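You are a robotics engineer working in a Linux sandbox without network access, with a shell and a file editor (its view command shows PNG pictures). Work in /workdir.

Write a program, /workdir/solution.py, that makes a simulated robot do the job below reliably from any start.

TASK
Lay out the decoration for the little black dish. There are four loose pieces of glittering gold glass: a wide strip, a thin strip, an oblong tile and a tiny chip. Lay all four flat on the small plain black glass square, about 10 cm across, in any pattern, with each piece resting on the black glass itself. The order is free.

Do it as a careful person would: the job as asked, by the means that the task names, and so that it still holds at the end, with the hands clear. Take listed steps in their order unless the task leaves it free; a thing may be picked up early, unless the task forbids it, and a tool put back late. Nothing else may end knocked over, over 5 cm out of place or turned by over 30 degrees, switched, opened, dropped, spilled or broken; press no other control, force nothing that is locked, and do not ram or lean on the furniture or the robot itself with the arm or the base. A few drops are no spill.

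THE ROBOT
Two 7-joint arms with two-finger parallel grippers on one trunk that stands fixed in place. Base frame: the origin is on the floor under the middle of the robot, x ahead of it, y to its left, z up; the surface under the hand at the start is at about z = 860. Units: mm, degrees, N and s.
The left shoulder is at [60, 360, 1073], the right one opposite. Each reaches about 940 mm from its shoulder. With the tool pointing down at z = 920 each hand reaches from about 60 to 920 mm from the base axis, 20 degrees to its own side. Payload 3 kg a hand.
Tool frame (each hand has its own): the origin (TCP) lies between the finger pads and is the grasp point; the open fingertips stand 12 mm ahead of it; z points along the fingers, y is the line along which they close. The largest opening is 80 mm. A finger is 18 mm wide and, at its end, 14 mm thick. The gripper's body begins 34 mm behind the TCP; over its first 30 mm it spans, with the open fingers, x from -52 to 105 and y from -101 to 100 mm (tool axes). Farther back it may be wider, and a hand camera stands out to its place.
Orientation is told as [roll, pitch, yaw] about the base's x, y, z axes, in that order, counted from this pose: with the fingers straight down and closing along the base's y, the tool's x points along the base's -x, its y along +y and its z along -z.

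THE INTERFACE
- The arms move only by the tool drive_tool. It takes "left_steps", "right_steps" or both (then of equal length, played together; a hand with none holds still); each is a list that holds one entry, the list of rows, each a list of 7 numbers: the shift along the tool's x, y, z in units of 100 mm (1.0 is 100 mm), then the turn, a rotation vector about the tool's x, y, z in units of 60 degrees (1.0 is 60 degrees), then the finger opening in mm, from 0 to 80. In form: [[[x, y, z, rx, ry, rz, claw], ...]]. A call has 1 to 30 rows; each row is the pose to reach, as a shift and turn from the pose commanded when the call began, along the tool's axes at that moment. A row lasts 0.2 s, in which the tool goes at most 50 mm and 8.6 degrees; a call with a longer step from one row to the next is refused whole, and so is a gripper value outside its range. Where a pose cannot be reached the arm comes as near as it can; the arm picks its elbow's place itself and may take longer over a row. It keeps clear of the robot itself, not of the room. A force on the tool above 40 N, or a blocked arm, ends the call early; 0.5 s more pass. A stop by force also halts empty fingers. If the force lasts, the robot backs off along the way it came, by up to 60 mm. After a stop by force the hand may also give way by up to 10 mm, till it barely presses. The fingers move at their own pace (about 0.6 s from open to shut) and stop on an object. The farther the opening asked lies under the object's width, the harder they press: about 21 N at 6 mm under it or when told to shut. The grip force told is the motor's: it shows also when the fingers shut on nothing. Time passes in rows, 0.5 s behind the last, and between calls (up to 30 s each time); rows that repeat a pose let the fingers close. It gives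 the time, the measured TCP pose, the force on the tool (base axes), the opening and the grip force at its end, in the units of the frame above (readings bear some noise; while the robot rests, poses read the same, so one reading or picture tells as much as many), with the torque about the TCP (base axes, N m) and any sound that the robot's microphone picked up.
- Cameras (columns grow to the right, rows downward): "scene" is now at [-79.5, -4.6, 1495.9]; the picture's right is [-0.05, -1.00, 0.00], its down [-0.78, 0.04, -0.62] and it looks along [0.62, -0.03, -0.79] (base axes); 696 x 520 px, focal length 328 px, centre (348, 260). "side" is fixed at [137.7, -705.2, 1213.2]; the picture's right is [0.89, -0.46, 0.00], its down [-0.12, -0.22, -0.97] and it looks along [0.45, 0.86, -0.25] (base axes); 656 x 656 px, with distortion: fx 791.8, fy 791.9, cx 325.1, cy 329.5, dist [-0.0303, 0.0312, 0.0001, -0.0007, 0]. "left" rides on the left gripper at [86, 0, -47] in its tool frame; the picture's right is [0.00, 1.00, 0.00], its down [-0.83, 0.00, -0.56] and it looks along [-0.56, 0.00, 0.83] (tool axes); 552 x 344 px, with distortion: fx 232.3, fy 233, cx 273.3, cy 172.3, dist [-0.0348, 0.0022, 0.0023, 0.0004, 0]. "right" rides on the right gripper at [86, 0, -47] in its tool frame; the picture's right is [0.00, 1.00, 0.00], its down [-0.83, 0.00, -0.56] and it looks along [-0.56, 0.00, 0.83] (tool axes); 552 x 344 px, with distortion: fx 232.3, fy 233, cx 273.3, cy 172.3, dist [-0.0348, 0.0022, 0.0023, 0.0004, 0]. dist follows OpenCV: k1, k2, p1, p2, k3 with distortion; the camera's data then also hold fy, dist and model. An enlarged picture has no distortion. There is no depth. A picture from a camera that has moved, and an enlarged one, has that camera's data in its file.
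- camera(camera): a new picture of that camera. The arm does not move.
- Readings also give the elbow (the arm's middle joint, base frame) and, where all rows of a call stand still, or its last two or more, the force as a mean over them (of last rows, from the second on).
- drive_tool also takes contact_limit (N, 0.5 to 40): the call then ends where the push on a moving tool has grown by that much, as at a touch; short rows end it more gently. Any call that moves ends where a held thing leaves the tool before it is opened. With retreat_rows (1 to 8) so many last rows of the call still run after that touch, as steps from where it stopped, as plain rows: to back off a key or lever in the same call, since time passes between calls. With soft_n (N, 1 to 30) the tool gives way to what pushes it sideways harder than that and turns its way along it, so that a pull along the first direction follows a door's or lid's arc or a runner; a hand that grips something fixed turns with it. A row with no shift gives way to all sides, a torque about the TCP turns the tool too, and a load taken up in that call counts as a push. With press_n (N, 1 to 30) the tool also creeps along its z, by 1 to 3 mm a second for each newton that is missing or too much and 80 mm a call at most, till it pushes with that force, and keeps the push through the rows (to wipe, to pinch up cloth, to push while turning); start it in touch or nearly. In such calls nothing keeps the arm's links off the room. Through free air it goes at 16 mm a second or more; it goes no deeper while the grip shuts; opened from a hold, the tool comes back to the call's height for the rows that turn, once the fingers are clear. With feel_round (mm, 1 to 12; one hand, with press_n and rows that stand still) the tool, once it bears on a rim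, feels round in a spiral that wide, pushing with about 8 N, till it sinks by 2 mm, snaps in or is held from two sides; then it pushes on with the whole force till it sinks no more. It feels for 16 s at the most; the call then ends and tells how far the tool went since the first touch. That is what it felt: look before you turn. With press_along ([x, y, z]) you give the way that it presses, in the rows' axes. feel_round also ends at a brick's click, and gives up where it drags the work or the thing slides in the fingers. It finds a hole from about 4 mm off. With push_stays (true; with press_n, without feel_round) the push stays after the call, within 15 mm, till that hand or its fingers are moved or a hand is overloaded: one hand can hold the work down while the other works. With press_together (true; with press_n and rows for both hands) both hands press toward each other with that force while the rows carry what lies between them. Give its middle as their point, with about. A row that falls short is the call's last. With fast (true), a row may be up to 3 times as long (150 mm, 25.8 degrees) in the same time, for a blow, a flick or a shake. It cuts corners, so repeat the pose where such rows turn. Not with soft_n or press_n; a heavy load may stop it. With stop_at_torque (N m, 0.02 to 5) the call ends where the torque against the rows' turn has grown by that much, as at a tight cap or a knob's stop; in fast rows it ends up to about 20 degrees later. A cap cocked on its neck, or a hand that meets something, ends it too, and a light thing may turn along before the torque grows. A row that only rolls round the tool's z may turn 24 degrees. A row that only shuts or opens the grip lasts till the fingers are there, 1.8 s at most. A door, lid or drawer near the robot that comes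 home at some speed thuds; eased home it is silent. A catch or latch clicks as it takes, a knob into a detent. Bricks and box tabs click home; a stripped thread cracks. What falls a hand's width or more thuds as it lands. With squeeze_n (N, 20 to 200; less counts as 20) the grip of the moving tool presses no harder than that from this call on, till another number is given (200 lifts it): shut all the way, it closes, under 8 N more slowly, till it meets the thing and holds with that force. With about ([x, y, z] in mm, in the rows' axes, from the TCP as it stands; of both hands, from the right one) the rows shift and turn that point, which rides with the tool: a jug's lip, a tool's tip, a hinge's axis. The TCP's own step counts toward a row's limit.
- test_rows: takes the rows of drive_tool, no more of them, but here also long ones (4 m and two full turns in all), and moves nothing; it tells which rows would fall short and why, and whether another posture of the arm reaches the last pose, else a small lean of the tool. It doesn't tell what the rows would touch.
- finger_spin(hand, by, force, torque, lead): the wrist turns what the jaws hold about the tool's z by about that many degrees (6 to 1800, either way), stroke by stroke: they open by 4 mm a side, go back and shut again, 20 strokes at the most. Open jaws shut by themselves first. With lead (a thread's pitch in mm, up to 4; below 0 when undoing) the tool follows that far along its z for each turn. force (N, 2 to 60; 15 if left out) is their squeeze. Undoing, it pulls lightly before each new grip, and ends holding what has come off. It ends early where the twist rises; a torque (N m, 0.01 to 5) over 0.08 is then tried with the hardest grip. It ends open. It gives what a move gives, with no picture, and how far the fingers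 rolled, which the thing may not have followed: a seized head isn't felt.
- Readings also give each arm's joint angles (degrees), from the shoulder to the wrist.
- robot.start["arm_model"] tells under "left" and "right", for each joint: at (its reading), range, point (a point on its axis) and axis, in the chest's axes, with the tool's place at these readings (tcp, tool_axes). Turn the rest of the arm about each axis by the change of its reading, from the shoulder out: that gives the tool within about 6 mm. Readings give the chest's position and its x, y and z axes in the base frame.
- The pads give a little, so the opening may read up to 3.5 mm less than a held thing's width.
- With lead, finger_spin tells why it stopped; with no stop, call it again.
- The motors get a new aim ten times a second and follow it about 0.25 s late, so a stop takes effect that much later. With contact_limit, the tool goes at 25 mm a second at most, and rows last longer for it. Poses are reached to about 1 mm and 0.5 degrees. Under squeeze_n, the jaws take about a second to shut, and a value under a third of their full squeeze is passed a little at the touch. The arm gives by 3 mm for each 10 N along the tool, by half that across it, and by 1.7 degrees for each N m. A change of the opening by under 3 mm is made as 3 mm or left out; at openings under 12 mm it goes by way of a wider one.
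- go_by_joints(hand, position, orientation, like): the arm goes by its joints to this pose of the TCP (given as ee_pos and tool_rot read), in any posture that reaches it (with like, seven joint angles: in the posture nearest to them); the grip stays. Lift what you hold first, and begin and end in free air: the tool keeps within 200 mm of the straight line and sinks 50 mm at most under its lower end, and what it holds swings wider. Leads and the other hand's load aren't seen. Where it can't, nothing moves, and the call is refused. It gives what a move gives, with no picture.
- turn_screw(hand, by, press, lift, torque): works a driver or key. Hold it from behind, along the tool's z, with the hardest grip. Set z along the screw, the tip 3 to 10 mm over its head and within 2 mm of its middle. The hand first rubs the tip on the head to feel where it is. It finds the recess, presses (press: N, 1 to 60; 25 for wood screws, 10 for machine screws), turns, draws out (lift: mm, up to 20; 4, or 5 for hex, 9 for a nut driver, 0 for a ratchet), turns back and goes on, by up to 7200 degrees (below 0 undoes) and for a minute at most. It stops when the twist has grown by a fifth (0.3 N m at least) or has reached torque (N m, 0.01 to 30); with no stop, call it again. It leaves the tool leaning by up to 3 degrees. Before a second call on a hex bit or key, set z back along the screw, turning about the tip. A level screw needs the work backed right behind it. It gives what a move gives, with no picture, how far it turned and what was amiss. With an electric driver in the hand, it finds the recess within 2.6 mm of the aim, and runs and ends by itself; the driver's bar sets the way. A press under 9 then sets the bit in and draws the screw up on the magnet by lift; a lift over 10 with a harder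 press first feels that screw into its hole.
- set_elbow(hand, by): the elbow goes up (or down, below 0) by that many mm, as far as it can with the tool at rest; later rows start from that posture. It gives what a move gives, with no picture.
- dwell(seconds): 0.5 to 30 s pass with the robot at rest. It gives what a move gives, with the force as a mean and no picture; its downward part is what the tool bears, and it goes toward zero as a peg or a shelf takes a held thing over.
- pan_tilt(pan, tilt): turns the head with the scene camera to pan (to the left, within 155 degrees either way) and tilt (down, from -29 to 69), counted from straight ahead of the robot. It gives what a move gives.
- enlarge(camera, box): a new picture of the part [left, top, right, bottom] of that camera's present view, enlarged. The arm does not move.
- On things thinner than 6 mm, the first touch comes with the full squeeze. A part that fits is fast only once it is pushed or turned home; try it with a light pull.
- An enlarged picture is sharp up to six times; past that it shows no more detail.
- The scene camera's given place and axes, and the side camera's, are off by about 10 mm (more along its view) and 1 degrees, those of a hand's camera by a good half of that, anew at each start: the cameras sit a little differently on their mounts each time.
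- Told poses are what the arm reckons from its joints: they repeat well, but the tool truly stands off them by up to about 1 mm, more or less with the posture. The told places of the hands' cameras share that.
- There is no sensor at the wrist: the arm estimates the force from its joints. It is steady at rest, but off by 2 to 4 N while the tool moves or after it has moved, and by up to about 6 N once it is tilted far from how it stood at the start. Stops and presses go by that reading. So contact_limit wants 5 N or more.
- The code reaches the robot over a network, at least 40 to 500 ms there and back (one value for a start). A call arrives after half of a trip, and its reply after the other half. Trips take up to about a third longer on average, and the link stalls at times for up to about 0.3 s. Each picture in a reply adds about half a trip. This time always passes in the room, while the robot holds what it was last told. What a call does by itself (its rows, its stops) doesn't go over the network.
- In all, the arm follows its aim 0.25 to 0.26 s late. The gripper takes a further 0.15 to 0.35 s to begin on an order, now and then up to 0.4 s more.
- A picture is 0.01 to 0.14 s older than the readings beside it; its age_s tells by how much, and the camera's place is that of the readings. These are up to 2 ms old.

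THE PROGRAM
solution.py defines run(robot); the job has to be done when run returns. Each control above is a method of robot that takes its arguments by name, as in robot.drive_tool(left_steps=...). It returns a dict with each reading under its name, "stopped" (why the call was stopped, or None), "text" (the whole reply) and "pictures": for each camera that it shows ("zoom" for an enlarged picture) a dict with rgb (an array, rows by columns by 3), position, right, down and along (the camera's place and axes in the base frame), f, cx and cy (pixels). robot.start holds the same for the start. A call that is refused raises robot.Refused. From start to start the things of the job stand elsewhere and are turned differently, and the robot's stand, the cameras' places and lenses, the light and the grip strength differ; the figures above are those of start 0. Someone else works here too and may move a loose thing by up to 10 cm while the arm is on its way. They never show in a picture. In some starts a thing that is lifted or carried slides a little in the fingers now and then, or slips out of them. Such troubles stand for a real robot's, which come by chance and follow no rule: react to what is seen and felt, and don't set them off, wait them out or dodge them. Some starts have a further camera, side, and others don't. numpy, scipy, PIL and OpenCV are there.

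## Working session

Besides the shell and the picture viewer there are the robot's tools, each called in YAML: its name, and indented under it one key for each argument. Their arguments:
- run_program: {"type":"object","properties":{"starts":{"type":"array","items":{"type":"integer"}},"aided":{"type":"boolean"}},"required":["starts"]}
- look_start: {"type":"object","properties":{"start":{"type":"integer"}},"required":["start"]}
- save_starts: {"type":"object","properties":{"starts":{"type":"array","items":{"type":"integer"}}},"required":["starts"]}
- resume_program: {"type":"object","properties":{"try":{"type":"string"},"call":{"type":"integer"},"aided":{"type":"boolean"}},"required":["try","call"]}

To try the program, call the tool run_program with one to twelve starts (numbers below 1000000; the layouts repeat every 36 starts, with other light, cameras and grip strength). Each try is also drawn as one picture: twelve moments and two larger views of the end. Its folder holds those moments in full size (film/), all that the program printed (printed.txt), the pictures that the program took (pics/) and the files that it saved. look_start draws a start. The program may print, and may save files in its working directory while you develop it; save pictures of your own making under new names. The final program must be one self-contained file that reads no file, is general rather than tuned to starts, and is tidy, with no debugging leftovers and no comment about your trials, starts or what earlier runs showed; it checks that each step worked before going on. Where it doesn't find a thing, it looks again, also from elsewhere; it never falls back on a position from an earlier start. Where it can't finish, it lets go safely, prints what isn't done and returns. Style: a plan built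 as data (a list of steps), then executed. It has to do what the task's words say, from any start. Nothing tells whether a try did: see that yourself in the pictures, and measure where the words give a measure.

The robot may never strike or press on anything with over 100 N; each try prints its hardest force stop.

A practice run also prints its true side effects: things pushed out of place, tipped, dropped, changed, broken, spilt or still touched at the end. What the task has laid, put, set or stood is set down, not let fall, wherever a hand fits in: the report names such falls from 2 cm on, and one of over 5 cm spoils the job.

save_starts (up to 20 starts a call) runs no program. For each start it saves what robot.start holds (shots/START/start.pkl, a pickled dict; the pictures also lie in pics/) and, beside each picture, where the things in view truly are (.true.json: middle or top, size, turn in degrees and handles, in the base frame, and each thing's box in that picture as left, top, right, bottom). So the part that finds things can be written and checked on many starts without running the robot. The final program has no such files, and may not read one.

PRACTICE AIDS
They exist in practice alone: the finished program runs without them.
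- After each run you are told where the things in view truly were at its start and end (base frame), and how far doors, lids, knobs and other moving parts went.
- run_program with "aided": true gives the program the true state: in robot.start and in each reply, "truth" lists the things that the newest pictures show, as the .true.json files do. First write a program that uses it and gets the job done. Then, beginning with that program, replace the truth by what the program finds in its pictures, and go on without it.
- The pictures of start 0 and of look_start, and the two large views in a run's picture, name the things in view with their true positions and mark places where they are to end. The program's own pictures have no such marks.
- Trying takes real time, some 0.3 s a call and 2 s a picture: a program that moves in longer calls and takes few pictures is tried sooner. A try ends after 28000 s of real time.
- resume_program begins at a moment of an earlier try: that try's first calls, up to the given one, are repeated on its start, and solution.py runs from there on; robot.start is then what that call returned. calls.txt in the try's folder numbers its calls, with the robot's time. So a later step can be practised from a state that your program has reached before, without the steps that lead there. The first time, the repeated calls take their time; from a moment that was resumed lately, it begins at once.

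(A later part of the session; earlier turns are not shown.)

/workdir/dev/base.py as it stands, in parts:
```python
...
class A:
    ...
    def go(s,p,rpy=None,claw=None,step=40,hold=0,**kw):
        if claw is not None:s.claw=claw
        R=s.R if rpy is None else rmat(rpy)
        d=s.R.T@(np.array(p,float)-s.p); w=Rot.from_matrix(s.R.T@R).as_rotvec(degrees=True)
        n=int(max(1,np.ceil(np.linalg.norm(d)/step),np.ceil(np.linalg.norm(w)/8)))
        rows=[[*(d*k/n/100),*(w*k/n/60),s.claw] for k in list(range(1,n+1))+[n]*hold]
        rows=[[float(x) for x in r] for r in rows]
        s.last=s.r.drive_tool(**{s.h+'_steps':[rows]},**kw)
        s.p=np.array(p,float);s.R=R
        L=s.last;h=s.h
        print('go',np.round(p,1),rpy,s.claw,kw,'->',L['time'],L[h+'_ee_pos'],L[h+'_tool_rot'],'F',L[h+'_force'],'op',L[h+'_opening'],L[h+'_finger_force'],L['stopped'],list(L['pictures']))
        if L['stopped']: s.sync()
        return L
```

```bash
cd /workdir; cut -c1-170 runs/004_start0/printed.txt | sed 's/stopped in row.*/STOP/' | head -42; python3 - <<'E'
import pickle,numpy as np,cv2
P=pickle.load(open('runs/004_start0/P.pkl','rb'))
def im(n):
    p=list(P[n]['pictures'].values())[0]['rgb']; o=np.zeros((360,552,3),np.uint8); o[:p.shape[0],:p.shape[1]]=p[:360,:552]; cv2.putText(o,n,(5,20),0,.7,(255,0,0),2); return o
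print({n:list(P[n]['pictures'].values())[0]['rgb'].shape for n in P})
cv2.imwrite('view/a.png',np.vstack([np.hstack([im(f'{n}{i}') for i in range(4)]) for n in ('top','hover','grip','lift','over')])[:,:,::-1])
cv2.imwrite('view/b.png',np.vstack([np.hstack([im(n) for n in r]) for r in (('sq0','sq1','sq2'),('sq3','put3','end'))])[:,:,::-1])
E
```

```text
go [ 400  480 1130] [0, 0, 0] 80 {} -> 2.0 [399.4, 480.3, 1129.8] [-0.2, -0.1, -0.1] F [-0.2, 2.3, -3.1] op 79.9 0.1 None []
go [387. 111. 980.] [0, 0, 0] 60 {} -> 5.0 [386.5, 111.7, 979.6] [-0.1, 0.0, 0.0] F [0.1, -1.0, -0.4] op 59.9 0.0 None []
go [353.4 103.3 950. ] [0, 0, -50] 60 {} -> 7.4 [353.3, 104.1, 950.1] [0.0, -0.1, -50.0] F [2.0, -0.3, -0.1] op 59.9 0.2 None []
go [ 379.1  149.3 1000. ] [0, 0, 50] 60 {} -> 11.0 [378.9, 148.9, 999.3] [0.1, -0.2, 49.9] F [0.0, 0.7, -1.3] op 59.9 0.1 None []
go [337.  128.3 950. ] [0, 0, 120] 60 {} -> 13.8 [336.6, 128.6, 949.7] [-0.2, 0.2, 120.0] F [0.5, -0.8, 0.4] op 59.9 0.1 None []
go [ 671.5 -105.3  950. ] [0, 0, 57.0] 19 {} -> 17.0 [671.7, -105.7, 950.2] [-0.1, -0.1, 56.8] F [0.2, 0.2, 0.0] op 18.9 0.1 None []
go [ 647. -143.  890.] [0, 0, 57.0] 19 {} -> 18.4 [647.0, -143.0, 890.2] [-0.1, -0.1, 56.9] F [1.0, 0.2, 0.7] op 18.9 0.1 None []
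go [ 647. -143.  879.] [0, 0, 57.0] 19 {} -> 19.4 [647.3, -143.0, 879.5] [-0.1, -0.1, 56.9] F [1.3, 0.2, 0.4] op 18.9 0.1 None []
go [ 647. -143.  870.] None 19 {'contact_limit': 5} -> 21.5 [647.2, -143.0, 875.2] [-0.1, -0.1, 56.9] F [0.0, -0.3, 0.1] op 18.9 0.0 STOP
go [ 647.2 -143.   875.2] None 0 {} -> 23.3 [647.2, -143.0, 875.2] [-0.1, -0.1, 56.9] F [-0.2, -0.8, 0.0] op 8.6 21.0 None []
go [ 647.2 -143.   887.2] None 0 {} -> 24.9 [647.2, -143.2, 887.0] [-0.1, -0.1, 56.9] F [1.8, -1.0, -0.3] op 8.5 21.2 None []
go [370.3  92.1 887. ] [0, 0, 51.0] 0 {} -> 28.9 [369.2, 92.5, 886.8] [0.1, 0.1, 51.3] F [0.4, 0.9, 0.3] op 8.5 21.3 None []
go [370.3  92.1 879. ] [0, 0, 51.0] 0 {} -> 29.9 [369.8, 92.3, 878.9] [0.1, 0.1, 51.3] F [-0.3, -0.8, 1.6] op 8.5 20.6 None []
go [370.3  92.1 870. ] None 0 {'contact_limit': 5} -> 32.0 [370.2, 92.3, 875.2] [0.0, 0.0, 51.0] F [-0.2, -0.8, 0.4] op 8.5 20.5 STOP
go [370.2  92.3 875.2] None 19 {} -> 33.8 [370.3, 92.3, 875.2] [0.0, 0.0, 51.0] F [0.1, -0.9, 0.1] op 18.5 0.1 None []
go [370.2  92.3 905.2] None 19 {} -> 35.0 [369.4, 92.1, 905.3] [0.0, -0.1, 51.0] F [0.6, -0.6, 0.3] op 18.5 0.1 None []
go [688.4  28.4 950. ] [0, 0, 45.0] 14 {} -> 38.0 [688.2, 27.7, 949.6] [-0.1, 0.1, 45.0] F [0.6, -0.1, 2.0] op 13.5 0.0 None []
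go [656.6  -3.4 890. ] [0, 0, 45.0] 14 {} -> 39.4 [656.7, -3.8, 890.5] [-0.1, 0.1, 45.0] F [1.4, -0.7, 0.5] op 13.5 0.1 None []
go [656.6  -3.4 879. ] [0, 0, 45.0] 14 {} -> 40.5 [656.6, -3.6, 878.8] [-0.1, 0.1, 45.1] F [0.2, -0.6, -0.3] op 13.5 0.1 None []
go [656.6  -3.4 870. ] None 14 {'contact_limit': 5} -> 42.6 [656.4, -3.5, 875.3] [-0.1, 0.1, 45.1] F [1.1, 0.1, 0.2] op 13.5 0.0 STOP
go [656.4  -3.5 876.3] None 14 {} -> 43.7 [656.5, -3.6, 876.2] [-0.1, 0.1, 45.1] F [1.6, -0.5, -0.3] op 13.5 0.0 None []
go [656.4  -3.5 876.3] None 0 {} -> 45.5 [656.5, -3.6, 876.2] [-0.1, 0.1, 45.1] F [1.4, -0.6, -0.4] op 4.0 20.8 None []
go [656.4  -3.5 888.3] None 0 {} -> 47.1 [656.3, -3.9, 887.9] [-0.1, 0.1, 45.0] F [1.8, -0.8, 0.9] op 4.0 21.1 None []
go [305.8 110.9 887. ] [0, 0, 51.0] 0 {} -> 51.1 [304.9, 110.7, 887.1] [0.0, 0.1, 50.9] F [-0.1, 0.1, 0.1] op 4.0 21.0 None []
go [305.8 110.9 879. ] [0, 0, 51.0] 0 {} -> 52.1 [305.3, 110.7, 879.1] [0.0, 0.1, 50.8] F [0.5, 0.2, 1.3] op 4.0 20.8 None []
go [305.8 110.9 870. ] None 0 {'contact_limit': 5} -> 53.9 [305.5, 111.0, 876.2] [0.0, 0.1, 50.8] F [0.9, -1.5, 1.2] op 4.0 21.1 STOP
go [305.5 111.  876.2] None 14 {} -> 55.5 [305.4, 111.0, 876.2] [0.0, 0.1, 50.8] F [0.9, -1.3, 0.4] op 13.9 0.0 None []
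go [305.5 111.  906.2] None 14 {} -> 56.7 [305.3, 110.9, 906.1] [0.0, 0.0, 50.8] F [-1.3, 0.7, 0.8] op 13.9 0.0 None []
go [690.2  78.9 950. ] [0, 0, 57.0] 27 {} -> 59.7 [690.3, 78.3, 948.7] [0.0, 0.2, 57.1] F [1.4, -0.8, 1.3] op 26.8 0.1 None []
go [665.7  41.2 890. ] [0, 0, 57.0] 27 {} -> 61.1 [666.1, 40.8, 890.2] [-0.1, 0.1, 57.0] F [0.5, -0.5, 0.0] op 26.8 0.0 None []
go [665.7  41.2 879. ] [0, 0, 57.0] 27 {} -> 62.1 [666.2, 41.1, 878.9] [-0.1, 0.1, 57.0] F [0.2, 0.1, 1.7] op 26.8 0.2 None []
go [665.7  41.2 870. ] None 27 {'contact_limit': 5} -> 64.4 [666.2, 40.9, 875.3] [-0.1, 0.1, 57.0] F [-0.6, -0.4, -0.6] op 26.8 0.1 STOP
go [666.2  40.9 875.3] None 0 {} -> 66.2 [666.2, 40.9, 875.3] [-0.1, 0.1, 57.0] F [0.0, -0.1, -0.5] op 16.7 21.2 None []
go [666.2  40.9 887.3] None 0 {} -> 67.8 [666.0, 41.1, 887.1] [-0.1, 0.1, 57.0] F [0.8, 0.2, -0.6] op 16.7 20.9 None []
go [333.2  93.9 887. ] [0, 0, 141.0] 0 {} -> 71.7 [332.5, 94.1, 886.6] [-0.1, -0.1, 141.1] F [0.2, -0.2, 1.0] op 16.7 21.4 None []
go [333.2  93.9 879. ] [0, 0, 141.0] 0 {} -> 72.7 [332.9, 94.0, 878.4] [-0.1, -0.1, 141.1] F [-0.2, -0.6, 0.6] op 16.7 20.8 None []
go [333.2  93.9 870. ] None 0 {'contact_limit': 5} -> 74.5 [332.8, 94.1, 875.3] [-0.1, -0.1, 141.1] F [-0.6, -0.5, 0.7] op 16.7 21.2 STOP
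go [332.8  94.1 875.3] None 27 {} -> 76.3 [332.8, 94.1, 875.3] [-0.1, -0.1, 141.1] F [-0.5, -0.5, 0.7] op 26.6 0.0 None []
go [332.8  94.1 905.3] None 27 {} -> 77.5 [333.3, 93.9, 905.1] [-0.1, -0.1, 141.1] F [0.2, -0.4, 0.6] op 26.8 0.0 None []
go [706.7   6.1 950. ] [0, 0, -14.0] 17 {} -> 82.5 [706.7, 6.0, 949.9] [0.0, 0.2, -14.0] F [1.0, 0.8, -0.3] op 16.7 0.1 None []
go [663.  17. 890.] [0, 0, -14.0] 17 {} -> 83.9 [663.3, 16.8, 890.2] [0.0, 0.1, -14.0] F [1.2, -0.4, -0.7] op 16.7 0.0 None []
go [663.  17. 879.] [0, 0, -14.0] 17 {} -> 84.9 [663.4, 16.7, 879.3] [0.0, 0.2, -13.9] F [0.6, -0.2, 0.8] op 16.7 0.1 None []
{'sq0': (344, 552, 3), 'sq1': (344, 552, 3), 'sq2': (344, 552, 3), 'sq3': (344, 552, 3), 'top0': (347, 552, 3), 'hover0': (347, 552, 3), 'grip0': (347, 552, 3), 'lift0': (347, 552, 3), 'over0': (344, 552, 3), 'put0': (344, 552, 3), 'top1': (347, 552, 3), 'hover1': (347, 552, 3), 'grip1': (347, 552, 3), 'lift1': (347, 552, 3), 'over1': (344, 552, 3), 'put1': (344, 552, 3), 'top2': (347, 552, 3), 'hover2': (347, 552, 3), 'grip2': (347, 552, 3), 'lift2': (347, 552, 3), 'over2': (344, 552, 3), 'put2': (344, 552, 3), 'top3': (347, 552, 3), 'hover3': (347, 552, 3), 'grip3': (347, 552, 3), 'lift3': (347, 552, 3), 'over3': (344, 552, 3), 'put3': (344, 552, 3), 'end': (344, 552, 3)}
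```

View /workdir/view/a.png

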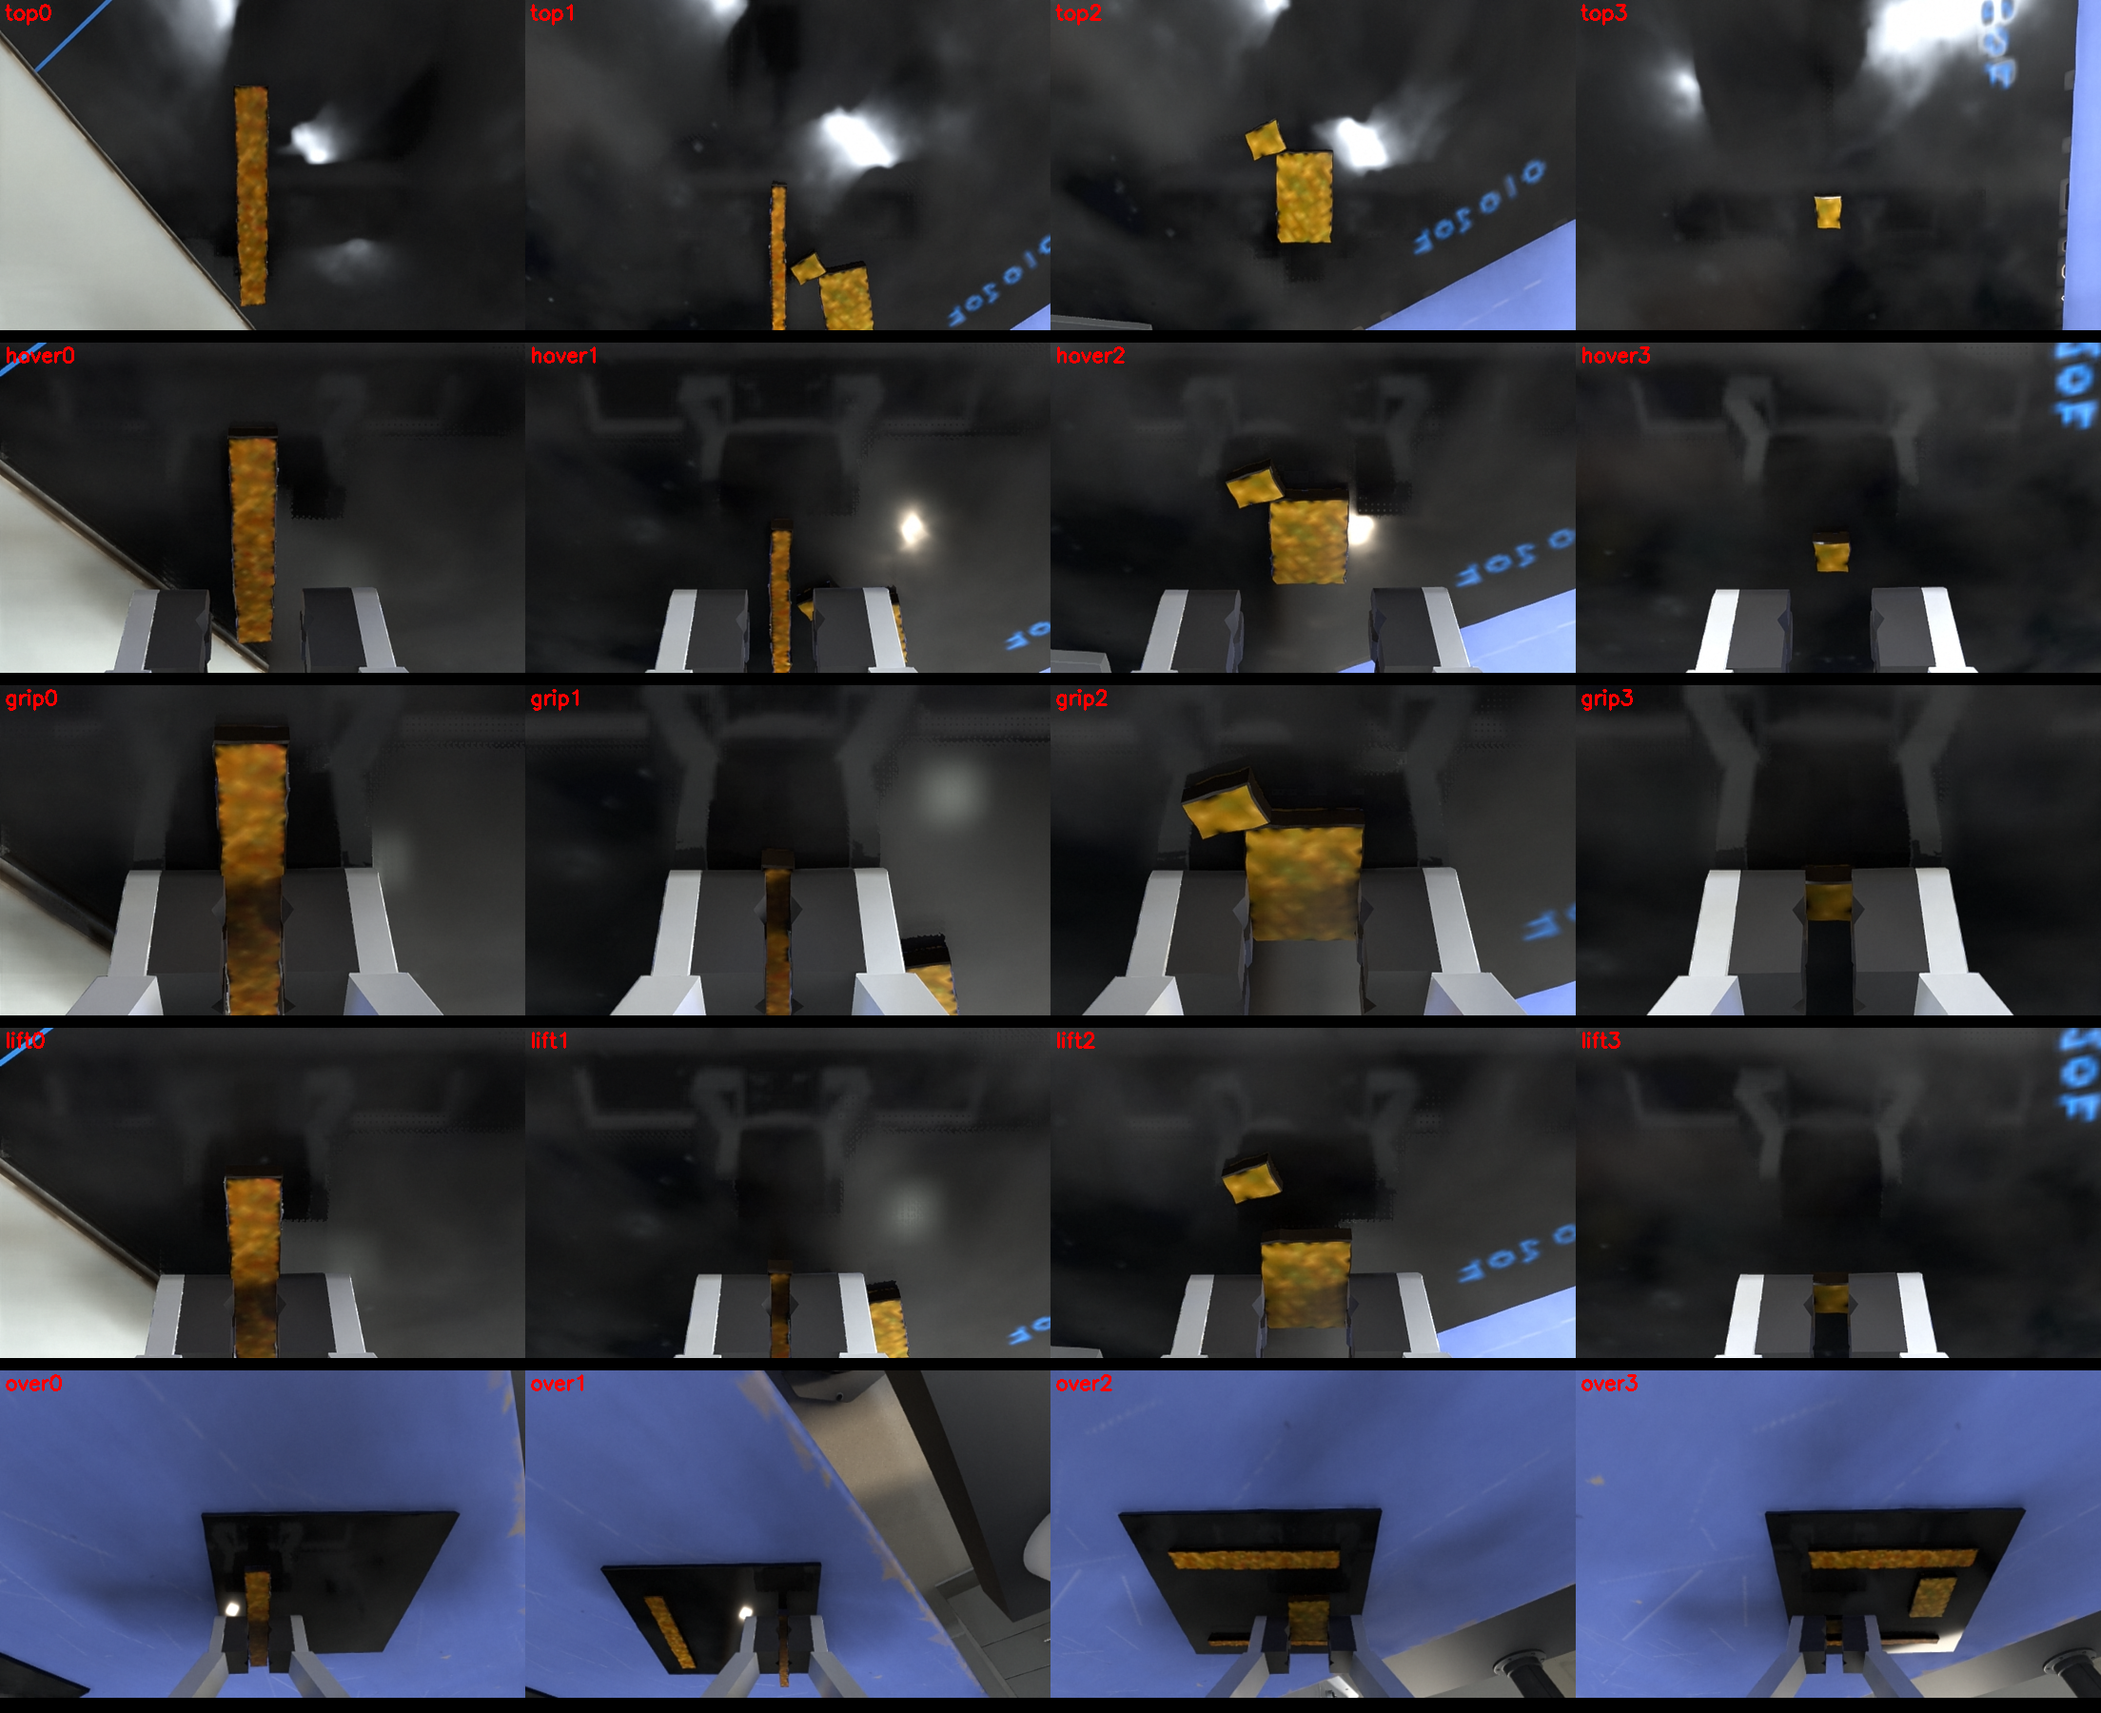

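View /workdir/view/b.png

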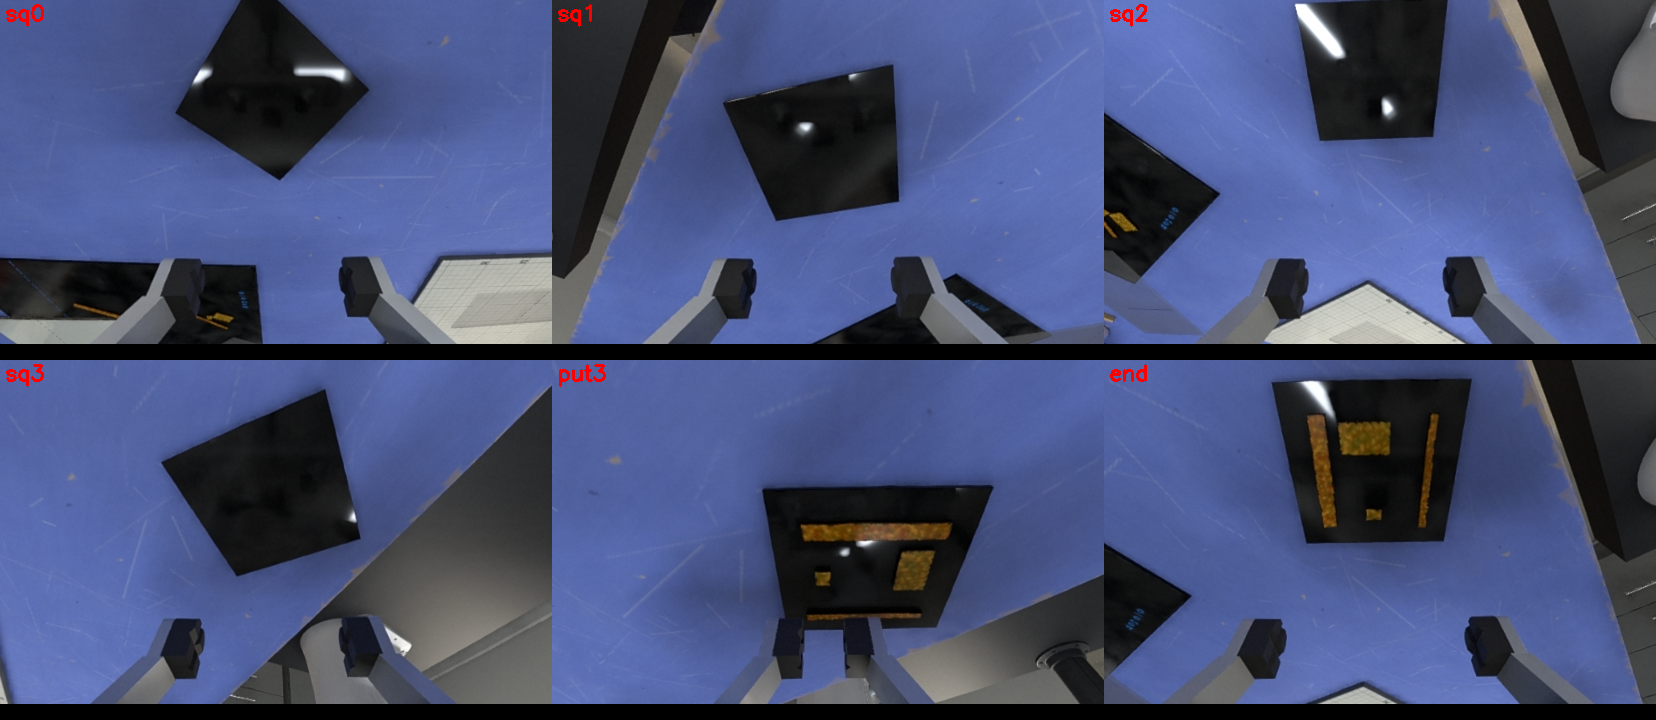

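```bash
cd /workdir; cat > dev/stats.py <<'E'
import pickle,json,glob,numpy as np,cv2
names={}
for s in range(36):
    T={}
    for f in glob.glob(f'shots/{s}/pics/*.true.json'):
        for t in json.load(open(f))['things']: T[t['name']]=t
    for n,t in T.items(): names.setdefault(n,[]).append(t['centre'][:2]+[t['foot_top_z'][1]])
for n,v in names.items():
    v=np.array(v); print(n,len(v),v.min(0),v.max(0))
def proj(p,P):
    A=np.column_stack([p['right'],p['down'],p['along']]); c=(P-p['position'])@A
    x,y=c[:,0]/c[:,2],c[:,1]/c[:,2]; r=x*x+y*y; d=p.get('dist',np.zeros(5)); k=1+d[0]*r+d[1]*r*r
    return np.c_[x*k*p['f']+p['cx'],y*k*p['f']+p['cy']]
for s in range(0,36):
    d=pickle.load(open(f'shots/{s}/start.pkl','rb')); out=[]
    for cam in ('right','scene'):
        p=d['pictures'][cam]; im=p['rgb'].astype(float)
        T={t['name']:t for t in json.load(open(f'shots/{s}/pics/000_{cam}.true.json'))['things']}
        t=T.get('wide dichroic glass strip')
        if not t or 'box' not in t: out.append('-'); continue
        l,tp,r,b=t['box']; px=im[max(tp,0):b+1,max(l,0):r+1].reshape(-1,3); g=px[:,0]-px[:,2]
        gold=px[g>0.7*g.max()].mean(0)
        a=im.reshape(-1,3); bl=np.median(a[(a[:,2]>1.3*a[:,0])&(a[:,2]>50)],0)
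        t=T.get('big black glass sheet'); uv=proj(p,np.array(t['centre'])+np.random.uniform(-90,0,(200,3))*[1,-1,0]).astype(int) if t else np.zeros((0,2),int)
        uv=uv[(uv[:,0]>=0)&(uv[:,1]>=0)&(uv[:,0]<im.shape[1])&(uv[:,1]<im.shape[0])]
        bk=np.median(im[uv[:,1],uv[:,0]],0) if len(uv) else np.zeros(3)
        out.append(f'gold{gold.astype(int)} blue{bl.astype(int)} blk{bk.astype(int)}')
    print(s,*out)
E
python3 dev/stats.py
```

```text
wide dichroic glass strip 36 [ 466. -277.  866.] [825.  54. 866.]
black glass square 36 [ 303. -149.  863.] [601. 292. 863.]
thin dichroic glass strip 36 [ 625. -135.  866.] [775. 115. 866.]
dichroic glass tile 36 [ 613. -113.  866.] [763. 137. 866.]
small dichroic glass chip 36 [ 613. -133.  866.] [763. 117. 866.]
big black glass sheet 36 [ 614. -257.  863.] [764.  -7. 863.]
big white glass sheet 35 [ 726. -379.  866.] [ 876. -129.  866.]
white glass square 36 [ 535. -585.  863.] [ 685. -335.  863.]
turquoise frit jar lid 30 [ 800. -575.  973.] [ 950. -325.  973.]
clear glass strip 36 [600. 345. 871.] [750. 595. 871.]
turquoise frit jar 26 [ 800. -575.  970.] [ 950. -325.  970.]
gridded cutting board 34 [620. 345. 868.] [770. 595. 868.]
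narrow glue brush 15 [ 875. -249.  868.] [925. -99. 868.]
teaspoon 15 [ 705. -640.  874.] [ 855. -390.  874.]
vanilla frit jar lid 10 [ 785. -630.  953.] [ 835. -430.  953.]
clear glass square 19 [ 535. -655.  863.] [ 685. -455.  863.]
long clear glass sheet 25 [809. -43. 867.] [909. 207. 867.]
glass scoring wheel 21 [814. 270. 877.] [914. 470. 877.]
marker pen 14 [865. 230. 878.] [965. 430. 878.]
vanilla frit jar 2 [ 835. -630.  950.] [ 835. -530.  950.]
frit cup 1 [ 765. -635.  915.] [ 765. -635.  915.]
kiln wash jar lid 1 [1000.   80.  951.] [1000.   80.  951.]
wide wash brush 2 [ 915. -129.  868.] [965. -29. 868.]
0 gold[114  75  18] blue[ 70  84 141] blk[24 25 25] gold[103  76  34] blue[ 72  87 144] blk[10 10 12]
1 gold[134  86  21] blue[ 80  90 141] blk[17 16 14] gold[132  91  40] blue[ 79  87 136] blk[14 12 11]
2 gold[116  75  26] blue[ 65  76 129] blk[25 24 25] gold[122  82  29] blue[ 80  91 151] blk[10  8  9]
3 gold[139  84  23] blue[ 86  90 141] blk[13 10 11] gold[102  72  34] blue[ 76  88 143] blk[12 12 12]
4 gold[124  79  20] blue[ 74  86 140] blk[20 19 18] gold[113  74  24] blue[ 75  84 137] blk[12 10 10]
5 gold[151 101  28] blue[ 83  98 156] blk[23 23 23] gold[149 101  39] blue[104 116 174] blk[17 17 15]
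6 gold[159 111  36] blue[ 85 103 170] blk[26 27 28] gold[154 114  58] blue[ 93 109 172] blk[15 15 16]
7 gold[128  84  24] blue[ 75  88 141] blk[13 13 14] gold[126  82  27] blue[ 79  88 140] blk[14 13 13]
8 gold[149  98  28] blue[ 86 102 172] blk[14 14 16] gold[146 105  51] blue[ 93 108 179] blk[11 11 14]
9 gold[171 105  22] blue[ 65  75 122] blk[16 14 12] gold[165 111  43] blue[ 73  85 137] blk[18 16 15]
10 gold[131  83  19] blue[ 76  87 138] blk[12 11  9] gold[128  83  31] blue[ 81  89 138] blk[12 10  8]
11 gold[134  89  22] blue[ 75  90 147] blk[11 11 11] gold[117  83  33] blue[ 66  79 129] blk[7 7 8]
12 gold[143  90  23] blue[ 81  89 138] blk[12 11 10] gold[150 107  48] blue[ 87 100 158] blk[13 13 14]
13 gold[144  96  26] blue[ 81  95 151] blk[26 26 25] gold[161 117  56] blue[102 118 182] blk[15 16 17]
14 gold[125  83  30] blue[ 75  88 143] blk[29 28 28] gold[104  71  26] blue[ 72  84 137] blk[ 9  9 10]
15 gold[140  89  28] blue[ 89  98 157] blk[20 18 19] gold[125  85  37] blue[ 80  89 144] blk[10  9 10]
16 gold[131  82  20] blue[ 74  84 134] blk[18 17 17] gold[129  84  31] blue[ 83  92 144] blk[13 12 12]
17 gold[125  81  26] blue[ 69  80 134] blk[25 25 25] gold[110  75  27] blue[ 71  84 135] blk[10  9  7]
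18 gold[123  81  20] blue[ 81  94 150] blk[20 19 19] gold[165 117  53] blue[105 118 177] blk[18 17 16]
19 gold[153  96  23] blue[ 83  94 152] blk[30 29 29] gold[146 103  45] blue[ 87 102 164] blk[ 9  9 10]
20 gold[126  76  19] blue[ 63  69 105] blk[16 14 13] gold[125  76  27] blue[ 80  82 122] blk[9 8 7]
21 gold[88 57 15] blue[ 58  71 117] blk[19 20 21] gold[90 61 23] blue[ 71  79 126] blk[10 10  9]
22 gold[162 108  30] blue[ 89 106 174] blk[16 17 19] gold[155 105  44] blue[101 111 173] blk[16 14 13]
23 gold[124  75  16] blue[ 74  79 118] blk[8 7 6] gold[105  71  23] blue[ 68  80 124] blk[8 7 7]
24 gold[128  84  24] blue[ 74  85 136] blk[10 10 10] gold[130  90  43] blue[ 84  95 147] blk[12 13 13]
25 gold[113  74  18] blue[ 73  87 142] blk[10 10 10] gold[133  92  38] blue[ 84  97 152] blk[15 14 14]
26 gold[167 108  29] blue[ 94 108 177] blk[17 17 18] gold[142  98  48] blue[ 86  95 153] blk[15 14 14]
27 gold[115  72  16] blue[ 62  72 116] blk[21 20 20] gold[111  75  33] blue[ 66  74 116] blk[12  9  7]
28 gold[130  87  25] blue[ 83  98 156] blk[11 11 12] gold[116  81  32] blue[ 78  94 148] blk[11 12 13]
29 gold[135  79  25] blue[ 82  86 134] blk[29 26 24] gold[145  95  47] blue[ 99 110 165] blk[13 12 12]
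30 gold[130  84  27] blue[ 82  93 147] blk[18 17 17] gold[124  93  46] blue[ 80  99 166] blk[13 15 16]
31 gold[126  82  24] blue[ 72  83 143] blk[14 13 15] gold[119  82  41] blue[ 81  91 149] blk[10  9 11]
32 gold[121  78  25] blue[ 67  79 136] blk[22 21 23] gold[119  85  48] blue[ 77  87 145] blk[12 10 10]
33 gold[138  87  22] blue[ 82  91 141] blk[17 16 15] gold[124  84  35] blue[ 77  88 137] blk[12 12 11]
34 gold[106  67  15] blue[ 62  72 114] blk[10 10  9] gold[104  69  23] blue[ 69  77 120] blk[8 8 8]
35 gold[151 108  42] blue[ 89 112 189] blk[29 32 35] gold[120  84  82] blue[ 95 107 168] blk[15 15 16]
```

```bash
cd /workdir; cat > dev/main.py <<'E'
"""Lays the four pieces of gold glass flat on the small black glass square.

Pictures are redrawn as charts (views straight down on a level plane), in which
the square and the pieces are found by colour and size. Each piece is pinched by
its edges with the fingertips on the surface that it lies on, carried low, set
down by touch and then checked in a new picture.

Lengths are in mm and angles in degrees; places are in the base frame.
"""
from dataclasses import dataclass, replace
from itertools import product

import cv2
import numpy as np
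from scipy.optimize import least_squares
from scipy.spatial.transform import Rotation

# The bench and the glass.
BENCH = 860.0
GLASS = 3.0
SQUARE_SIDE = 100.0
SQUARE_TOP = BENCH + GLASS
PIECE_TOP = SQUARE_TOP + GLASS
AREA_CENTRE, AREA_HALF = np.array([560.0, 0.0]), np.array([350.0, 500.0])

# The robot. Heights are those of the TCP.
TIP = 12.0
FINGER_WIDTH, FINGER_THICKNESS, WIDEST_OPENING = 18.0, 14.0, 80.0
TOOL_DOWN = np.diag([-1.0, 1.0, -1.0])
SHOULDERS = {"left": (60.0, 360.0), "right": (60.0, -360.0)}
PARKING = {"left": (350.0, 580.0), "right": (350.0, -580.0)}
PARK_Z, LOOK_Z, HOVER_Z = 1130.0, 1000.0, 910.0
CARRY_Z = SQUARE_TOP + TIP + 12.0
EASY_REACH, LOOK_REACH, FULL_REACH = (380.0, 720.0), 760.0, 800.0

# Views of the square that calibrate a hand camera: turn, camera's lag, height.
CALIBRATION_VIEWS = [(0, 80, LOOK_Z), (-80, 80, 945), (0, 70, 915), (80, 80, 945)]
TRIES_PER_TASK, REPAIR_ROUNDS = 5, 2


@dataclass(frozen=True)
class Piece:
    name: str
    length: float
    width: float
    slot: tuple  # its place in the pattern: two offsets and an angle on the square


PIECES = [
    Piece("wide strip", 70.0, 10.0, (0.0, -30.0, 0.0)),
    Piece("thin strip", 71.0, 5.0, (0.0, 32.0, 0.0)),
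    Piece("oblong tile", 28.0, 18.0, (-21.0, 2.0, 90.0)),
    Piece("tiny chip", 10.0, 8.0, (23.0, 2.0, 90.0)),
]


class Setback(Exception):
    """A step did not work out; the task that it belongs to may be tried anew."""


# ------------------------------------------------------------------ geometry

def heading(angle):
    return np.array([np.cos(np.radians(angle)), np.sin(np.radians(angle))])


def wrap(angle, period=360.0):
    return (angle + period / 2) % period - period / 2


def distance(a, b):
    return float(np.linalg.norm(np.subtract(a, b)))


def at_height(points, z):
    points = np.asarray(points, float)
    return np.concatenate([points, np.full(points.shape[:-1] + (1,), z)], axis=-1)


def grid(first, second):
    return np.stack(np.meshgrid(first, second), axis=-1)


def shortfall(value, wanted):
    return max(0.0, wanted - value)


@dataclass(frozen=True)
class Rect:
    """A level rectangle; its length lies along its angle."""
    centre: np.ndarray
    angle: float
    length: float
    width: float

    @property
    def axes(self):
        return np.array([heading(self.angle), heading(self.angle + 90)])

    @property
    def half(self):
        return np.array([self.length, self.width]) / 2

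    def world(self, local):
        return self.centre + np.asarray(local) @ self.axes

    def local(self, points):
        return (points - self.centre) @ self.axes.T

    def outside(self, points):
        """Distance of points from the outline, negative within it."""
        excess = np.abs(self.local(points)) - self.half
        return np.linalg.norm(np.maximum(excess, 0), axis=-1) + np.minimum(excess.max(axis=-1), 0)

    def samples(self, step=1.5):
        spans = [np.linspace(-half, half, int(2 * half / step) + 2) for half in self.half]
        return self.world(grid(*spans).reshape(-1, 2))

    def grown(self, margin):
        return replace(self, length=self.length + 2 * margin, width=self.width + 2 * margin)

    def gap_to(self, other):
        return float(other.outside(self.samples()).min())

    def margin_in(self, other):
        return float(-other.outside(self.samples()).max())

    def moved_with(self, old, new):
        """Where this rectangle is once what it lies on has gone from old to new."""
        return replace(self, centre=new.world(old.local(self.centre)),
                       angle=self.angle + new.angle - old.angle)


@dataclass(frozen=True)
class Grip:
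    """A pinch straight from above. The fingers close across the yaw."""
    centre: np.ndarray
    yaw: float
    span: float  # size of the piece between the pads
    depth: float  # size of the piece along the yaw
    opening: float

    def fingers(self):
        """The two patches of ground that the fingertips need."""
        inner, outer = self.span / 2 + 1, self.opening / 2 + FINGER_THICKNESS
        reach = heading(self.yaw + 90) * (inner + outer) / 2
        return [Rect(self.centre + side * reach, self.yaw, FINGER_WIDTH, outer - inner)
                for side in (-1, 1)]

    def is_near(self, other):
        return distance(self.centre, other.centre) < 5 and abs(wrap(self.yaw - other.yaw, 180)) < 15


# -------------------------------------------------------------------- vision

def is_gold(rgb):
    red, green, blue = np.moveaxis(rgb, -1, 0)
    return (red - blue > 0.45 * red + 12) & (green > 0.4 * red) & (green < 1.15 * red)


def is_blue(rgb):
    return rgb[..., 2] > 1.2 * rgb[..., 0] + 10


def is_dark(rgb):
    return (rgb.max(axis=-1) < 90) & ~is_blue(rgb)


def is_pale(rgb):
    return (rgb.min(axis=-1) > 125) & ~is_blue(rgb)


class View:
    """A picture with its camera, corrected by the error of the camera's mount."""

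    def __init__(self, picture, mount=np.zeros(6), hand=None):
        self.picture, self.hand = picture, hand
        told = np.column_stack([picture[axis] for axis in ("right", "down", "along")])
        self.position = picture["position"] + told @ mount[:3]
        self.axes = told @ Rotation.from_rotvec(mount[3:], degrees=True).as_matrix()
        self.size = np.array(picture["rgb"].shape[1::-1])

    def remounted(self, mount):
        return View(self.picture, mount, self.hand)

    def pixels(self, points):
        picture = self.picture
        ahead = (points - self.position) @ self.axes
        depth = np.maximum(ahead[..., 2], 1.0)
        x, y = np.clip(ahead[..., 0] / depth, -3, 3), np.clip(ahead[..., 1] / depth, -3, 3)
        k1, k2, p1, p2, k3 = picture.get("dist", np.zeros(5))
        r2 = x * x + y * y
        radial = 1 + r2 * (k1 + r2 * (k2 + r2 * k3))
        u = x * radial + 2 * p1 * x * y + p2 * (r2 + 2 * x * x)
        v = y * radial + 2 * p2 * x * y + p1 * (r2 + 2 * y * y)
        return np.stack([picture["f"] * u + picture["cx"],
                         picture.get("fy", picture["f"]) * v + picture["cy"]], axis=-1)

    def box_around(self, points):
        """The part of the picture that shows these points, if any."""
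        pixels = self.pixels(points)
        low = np.clip(np.floor(pixels.min(axis=0)), 0, self.size)
        high = np.clip(np.ceil(pixels.max(axis=0)), 0, self.size)
        return [int(v) for v in (*low, *high)] if (high - low).min() >= 20 else None

    def sample(self, points):
        """Colours at a 2-D array of points, and whether the picture shows each."""
        pixels = (self.pixels(points) - 0.5).astype(np.float32)
        smooth = cv2.GaussianBlur(self.picture["rgb"].astype(np.float32), (0, 0), 0.6)
        shown = ((pixels >= 1) & (pixels <= self.size - 2)).all(axis=-1) & ~self.behind_fingers(points)
        return cv2.remap(smooth, pixels, None, cv2.INTER_LINEAR), shown

    def behind_fingers(self, points):
        hidden = np.zeros(points.shape[:-1], bool)
        if self.hand is None:
            return hidden
        tcp, axes, opening = self.hand
        eye, ray = (self.position - tcp) @ axes, (points - self.position) @ axes
        for x in (-FINGER_WIDTH / 2, 0, FINGER_WIDTH / 2):
            share = (x - eye[0]) / np.minimum(ray[..., 0], -1e-3)
            beside = np.abs(eye[1] + share * ray[..., 1]) - opening / 2
            ahead = eye[2] + share * ray[..., 2]
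            thickness = FINGER_THICKNESS + 3 + 1.5 * np.maximum(-ahead, 0)
            hidden |= (share < 1) & (ahead < TIP + 2) & (beside > -1) & (beside < thickness)
        return hidden

    def slope_to(self, place, z):
        """How far a thing seen at this place truly lies off it, per mm that it is higher."""
        return (self.position[:2] - place) / (self.position[2] - z)


class Chart:
    """What a view shows of a level plane, as seen straight from above."""

    def __init__(self, view, centre, half, z, step):
        self.step = step
        half = np.broadcast_to(half, 2)
        self.places = centre + grid(*(np.arange(-h, h + step / 2, step) for h in half))
        rgb, self.shown = view.sample(at_height(self.places, z))
        self.gold, self.blue, self.dark, self.pale = (
            test(rgb) & self.shown for test in (is_gold, is_blue, is_dark, is_pale))

    def read(self, layer, points):
        index = np.rint((points - self.places[0, 0]) / self.step).astype(int)
        column, row = np.clip(index, 0, np.array(layer.shape[::-1]) - 1).T
        return layer[row, column]

    def distance_to(self, mask):
        return self.step * cv2.distanceTransform((~mask).astype(np.uint8), cv2.DIST_L2, 5)

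    def best_match(self, layer, length, width, rim, period):
        """The rectangle with most of the layer within it and least in a rim around it."""
        reach = np.hypot(length, width) / 2 + rim[1]
        cells = int(reach / self.step) + 1
        offsets = grid(*[np.arange(-cells, cells + 1) * self.step] * 2)
        rows, columns = np.nonzero(layer > 0)
        window = np.s_[max(rows.min() - 5, 0):rows.max() + 6, max(columns.min() - 5, 0):columns.max() + 6]
        part, best = layer[window].astype(np.float32), (-np.inf, None)
        for angle in np.arange(0, period, 3.0):
            shape = Rect(np.zeros(2), angle, length, width)
            outside = shape.outside(offsets)
            within, around = np.clip(0.5 - outside / self.step, 0, 1), (outside > rim[0]) & (outside < rim[1])
            kernel = (within / within.sum() - around / around.sum()).astype(np.float32)
            _, score, _, (column, row) = cv2.minMaxLoc(
                cv2.filter2D(part, -1, kernel, borderType=cv2.BORDER_CONSTANT))
            if score > best[0]:
                best = (score, replace(shape, centre=self.places[window][row, column]))
        return best[1]


def find_pieces(chart):
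    """The gold pieces that a chart shows whole. Large ones are taken out first, as they may touch."""
    gold, found = chart.gold.copy(), {}
    for piece in sorted(PIECES, key=lambda p: -p.length * p.width):
        if gold.sum() * chart.step ** 2 < 0.6 * piece.length * piece.width:
            continue
        rect = chart.best_match(gold, piece.length, piece.width, (0.5, 2.5), 180)
        for _ in range(2):
            rect = centred_on(rect, chart.places[gold & (rect.outside(chart.places) < 1.2)])
        outside = rect.outside(chart.places)
        rim = (outside > 1) & (outside < 3)
        beyond_ends = rim & (np.abs(rect.local(chart.places)[..., 1]) < piece.width / 2)
        if gold[outside < -0.5].mean() > 0.78 and gold[rim].mean() < 0.2 and gold[beyond_ends].mean() < 0.35:
            gold &= outside > 1.0
            if chart.shown[outside < 0.5].mean() > 0.95:
                found[piece] = rect
    return found


def centred_on(rect, points):
    """The rectangle moved onto these points, and turned with them if it is oblong."""
    if len(points) < 10:
        return rect
    (xx, xy), (_, yy) = np.cov(points.T)
    oblong = rect.length > 1.4 * rect.width
    angle = np.degrees(np.arctan2(2 * xy, xx - yy)) / 2 if oblong else rect.angle
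    return replace(rect, centre=points.mean(axis=0), angle=angle)


def gold_spots(chart):
    """Places of gold patches no larger than the pieces together, those on black glass first."""
    count, labels = cv2.connectedComponents(cv2.dilate(chart.gold.astype(np.uint8), np.ones((3, 3))))
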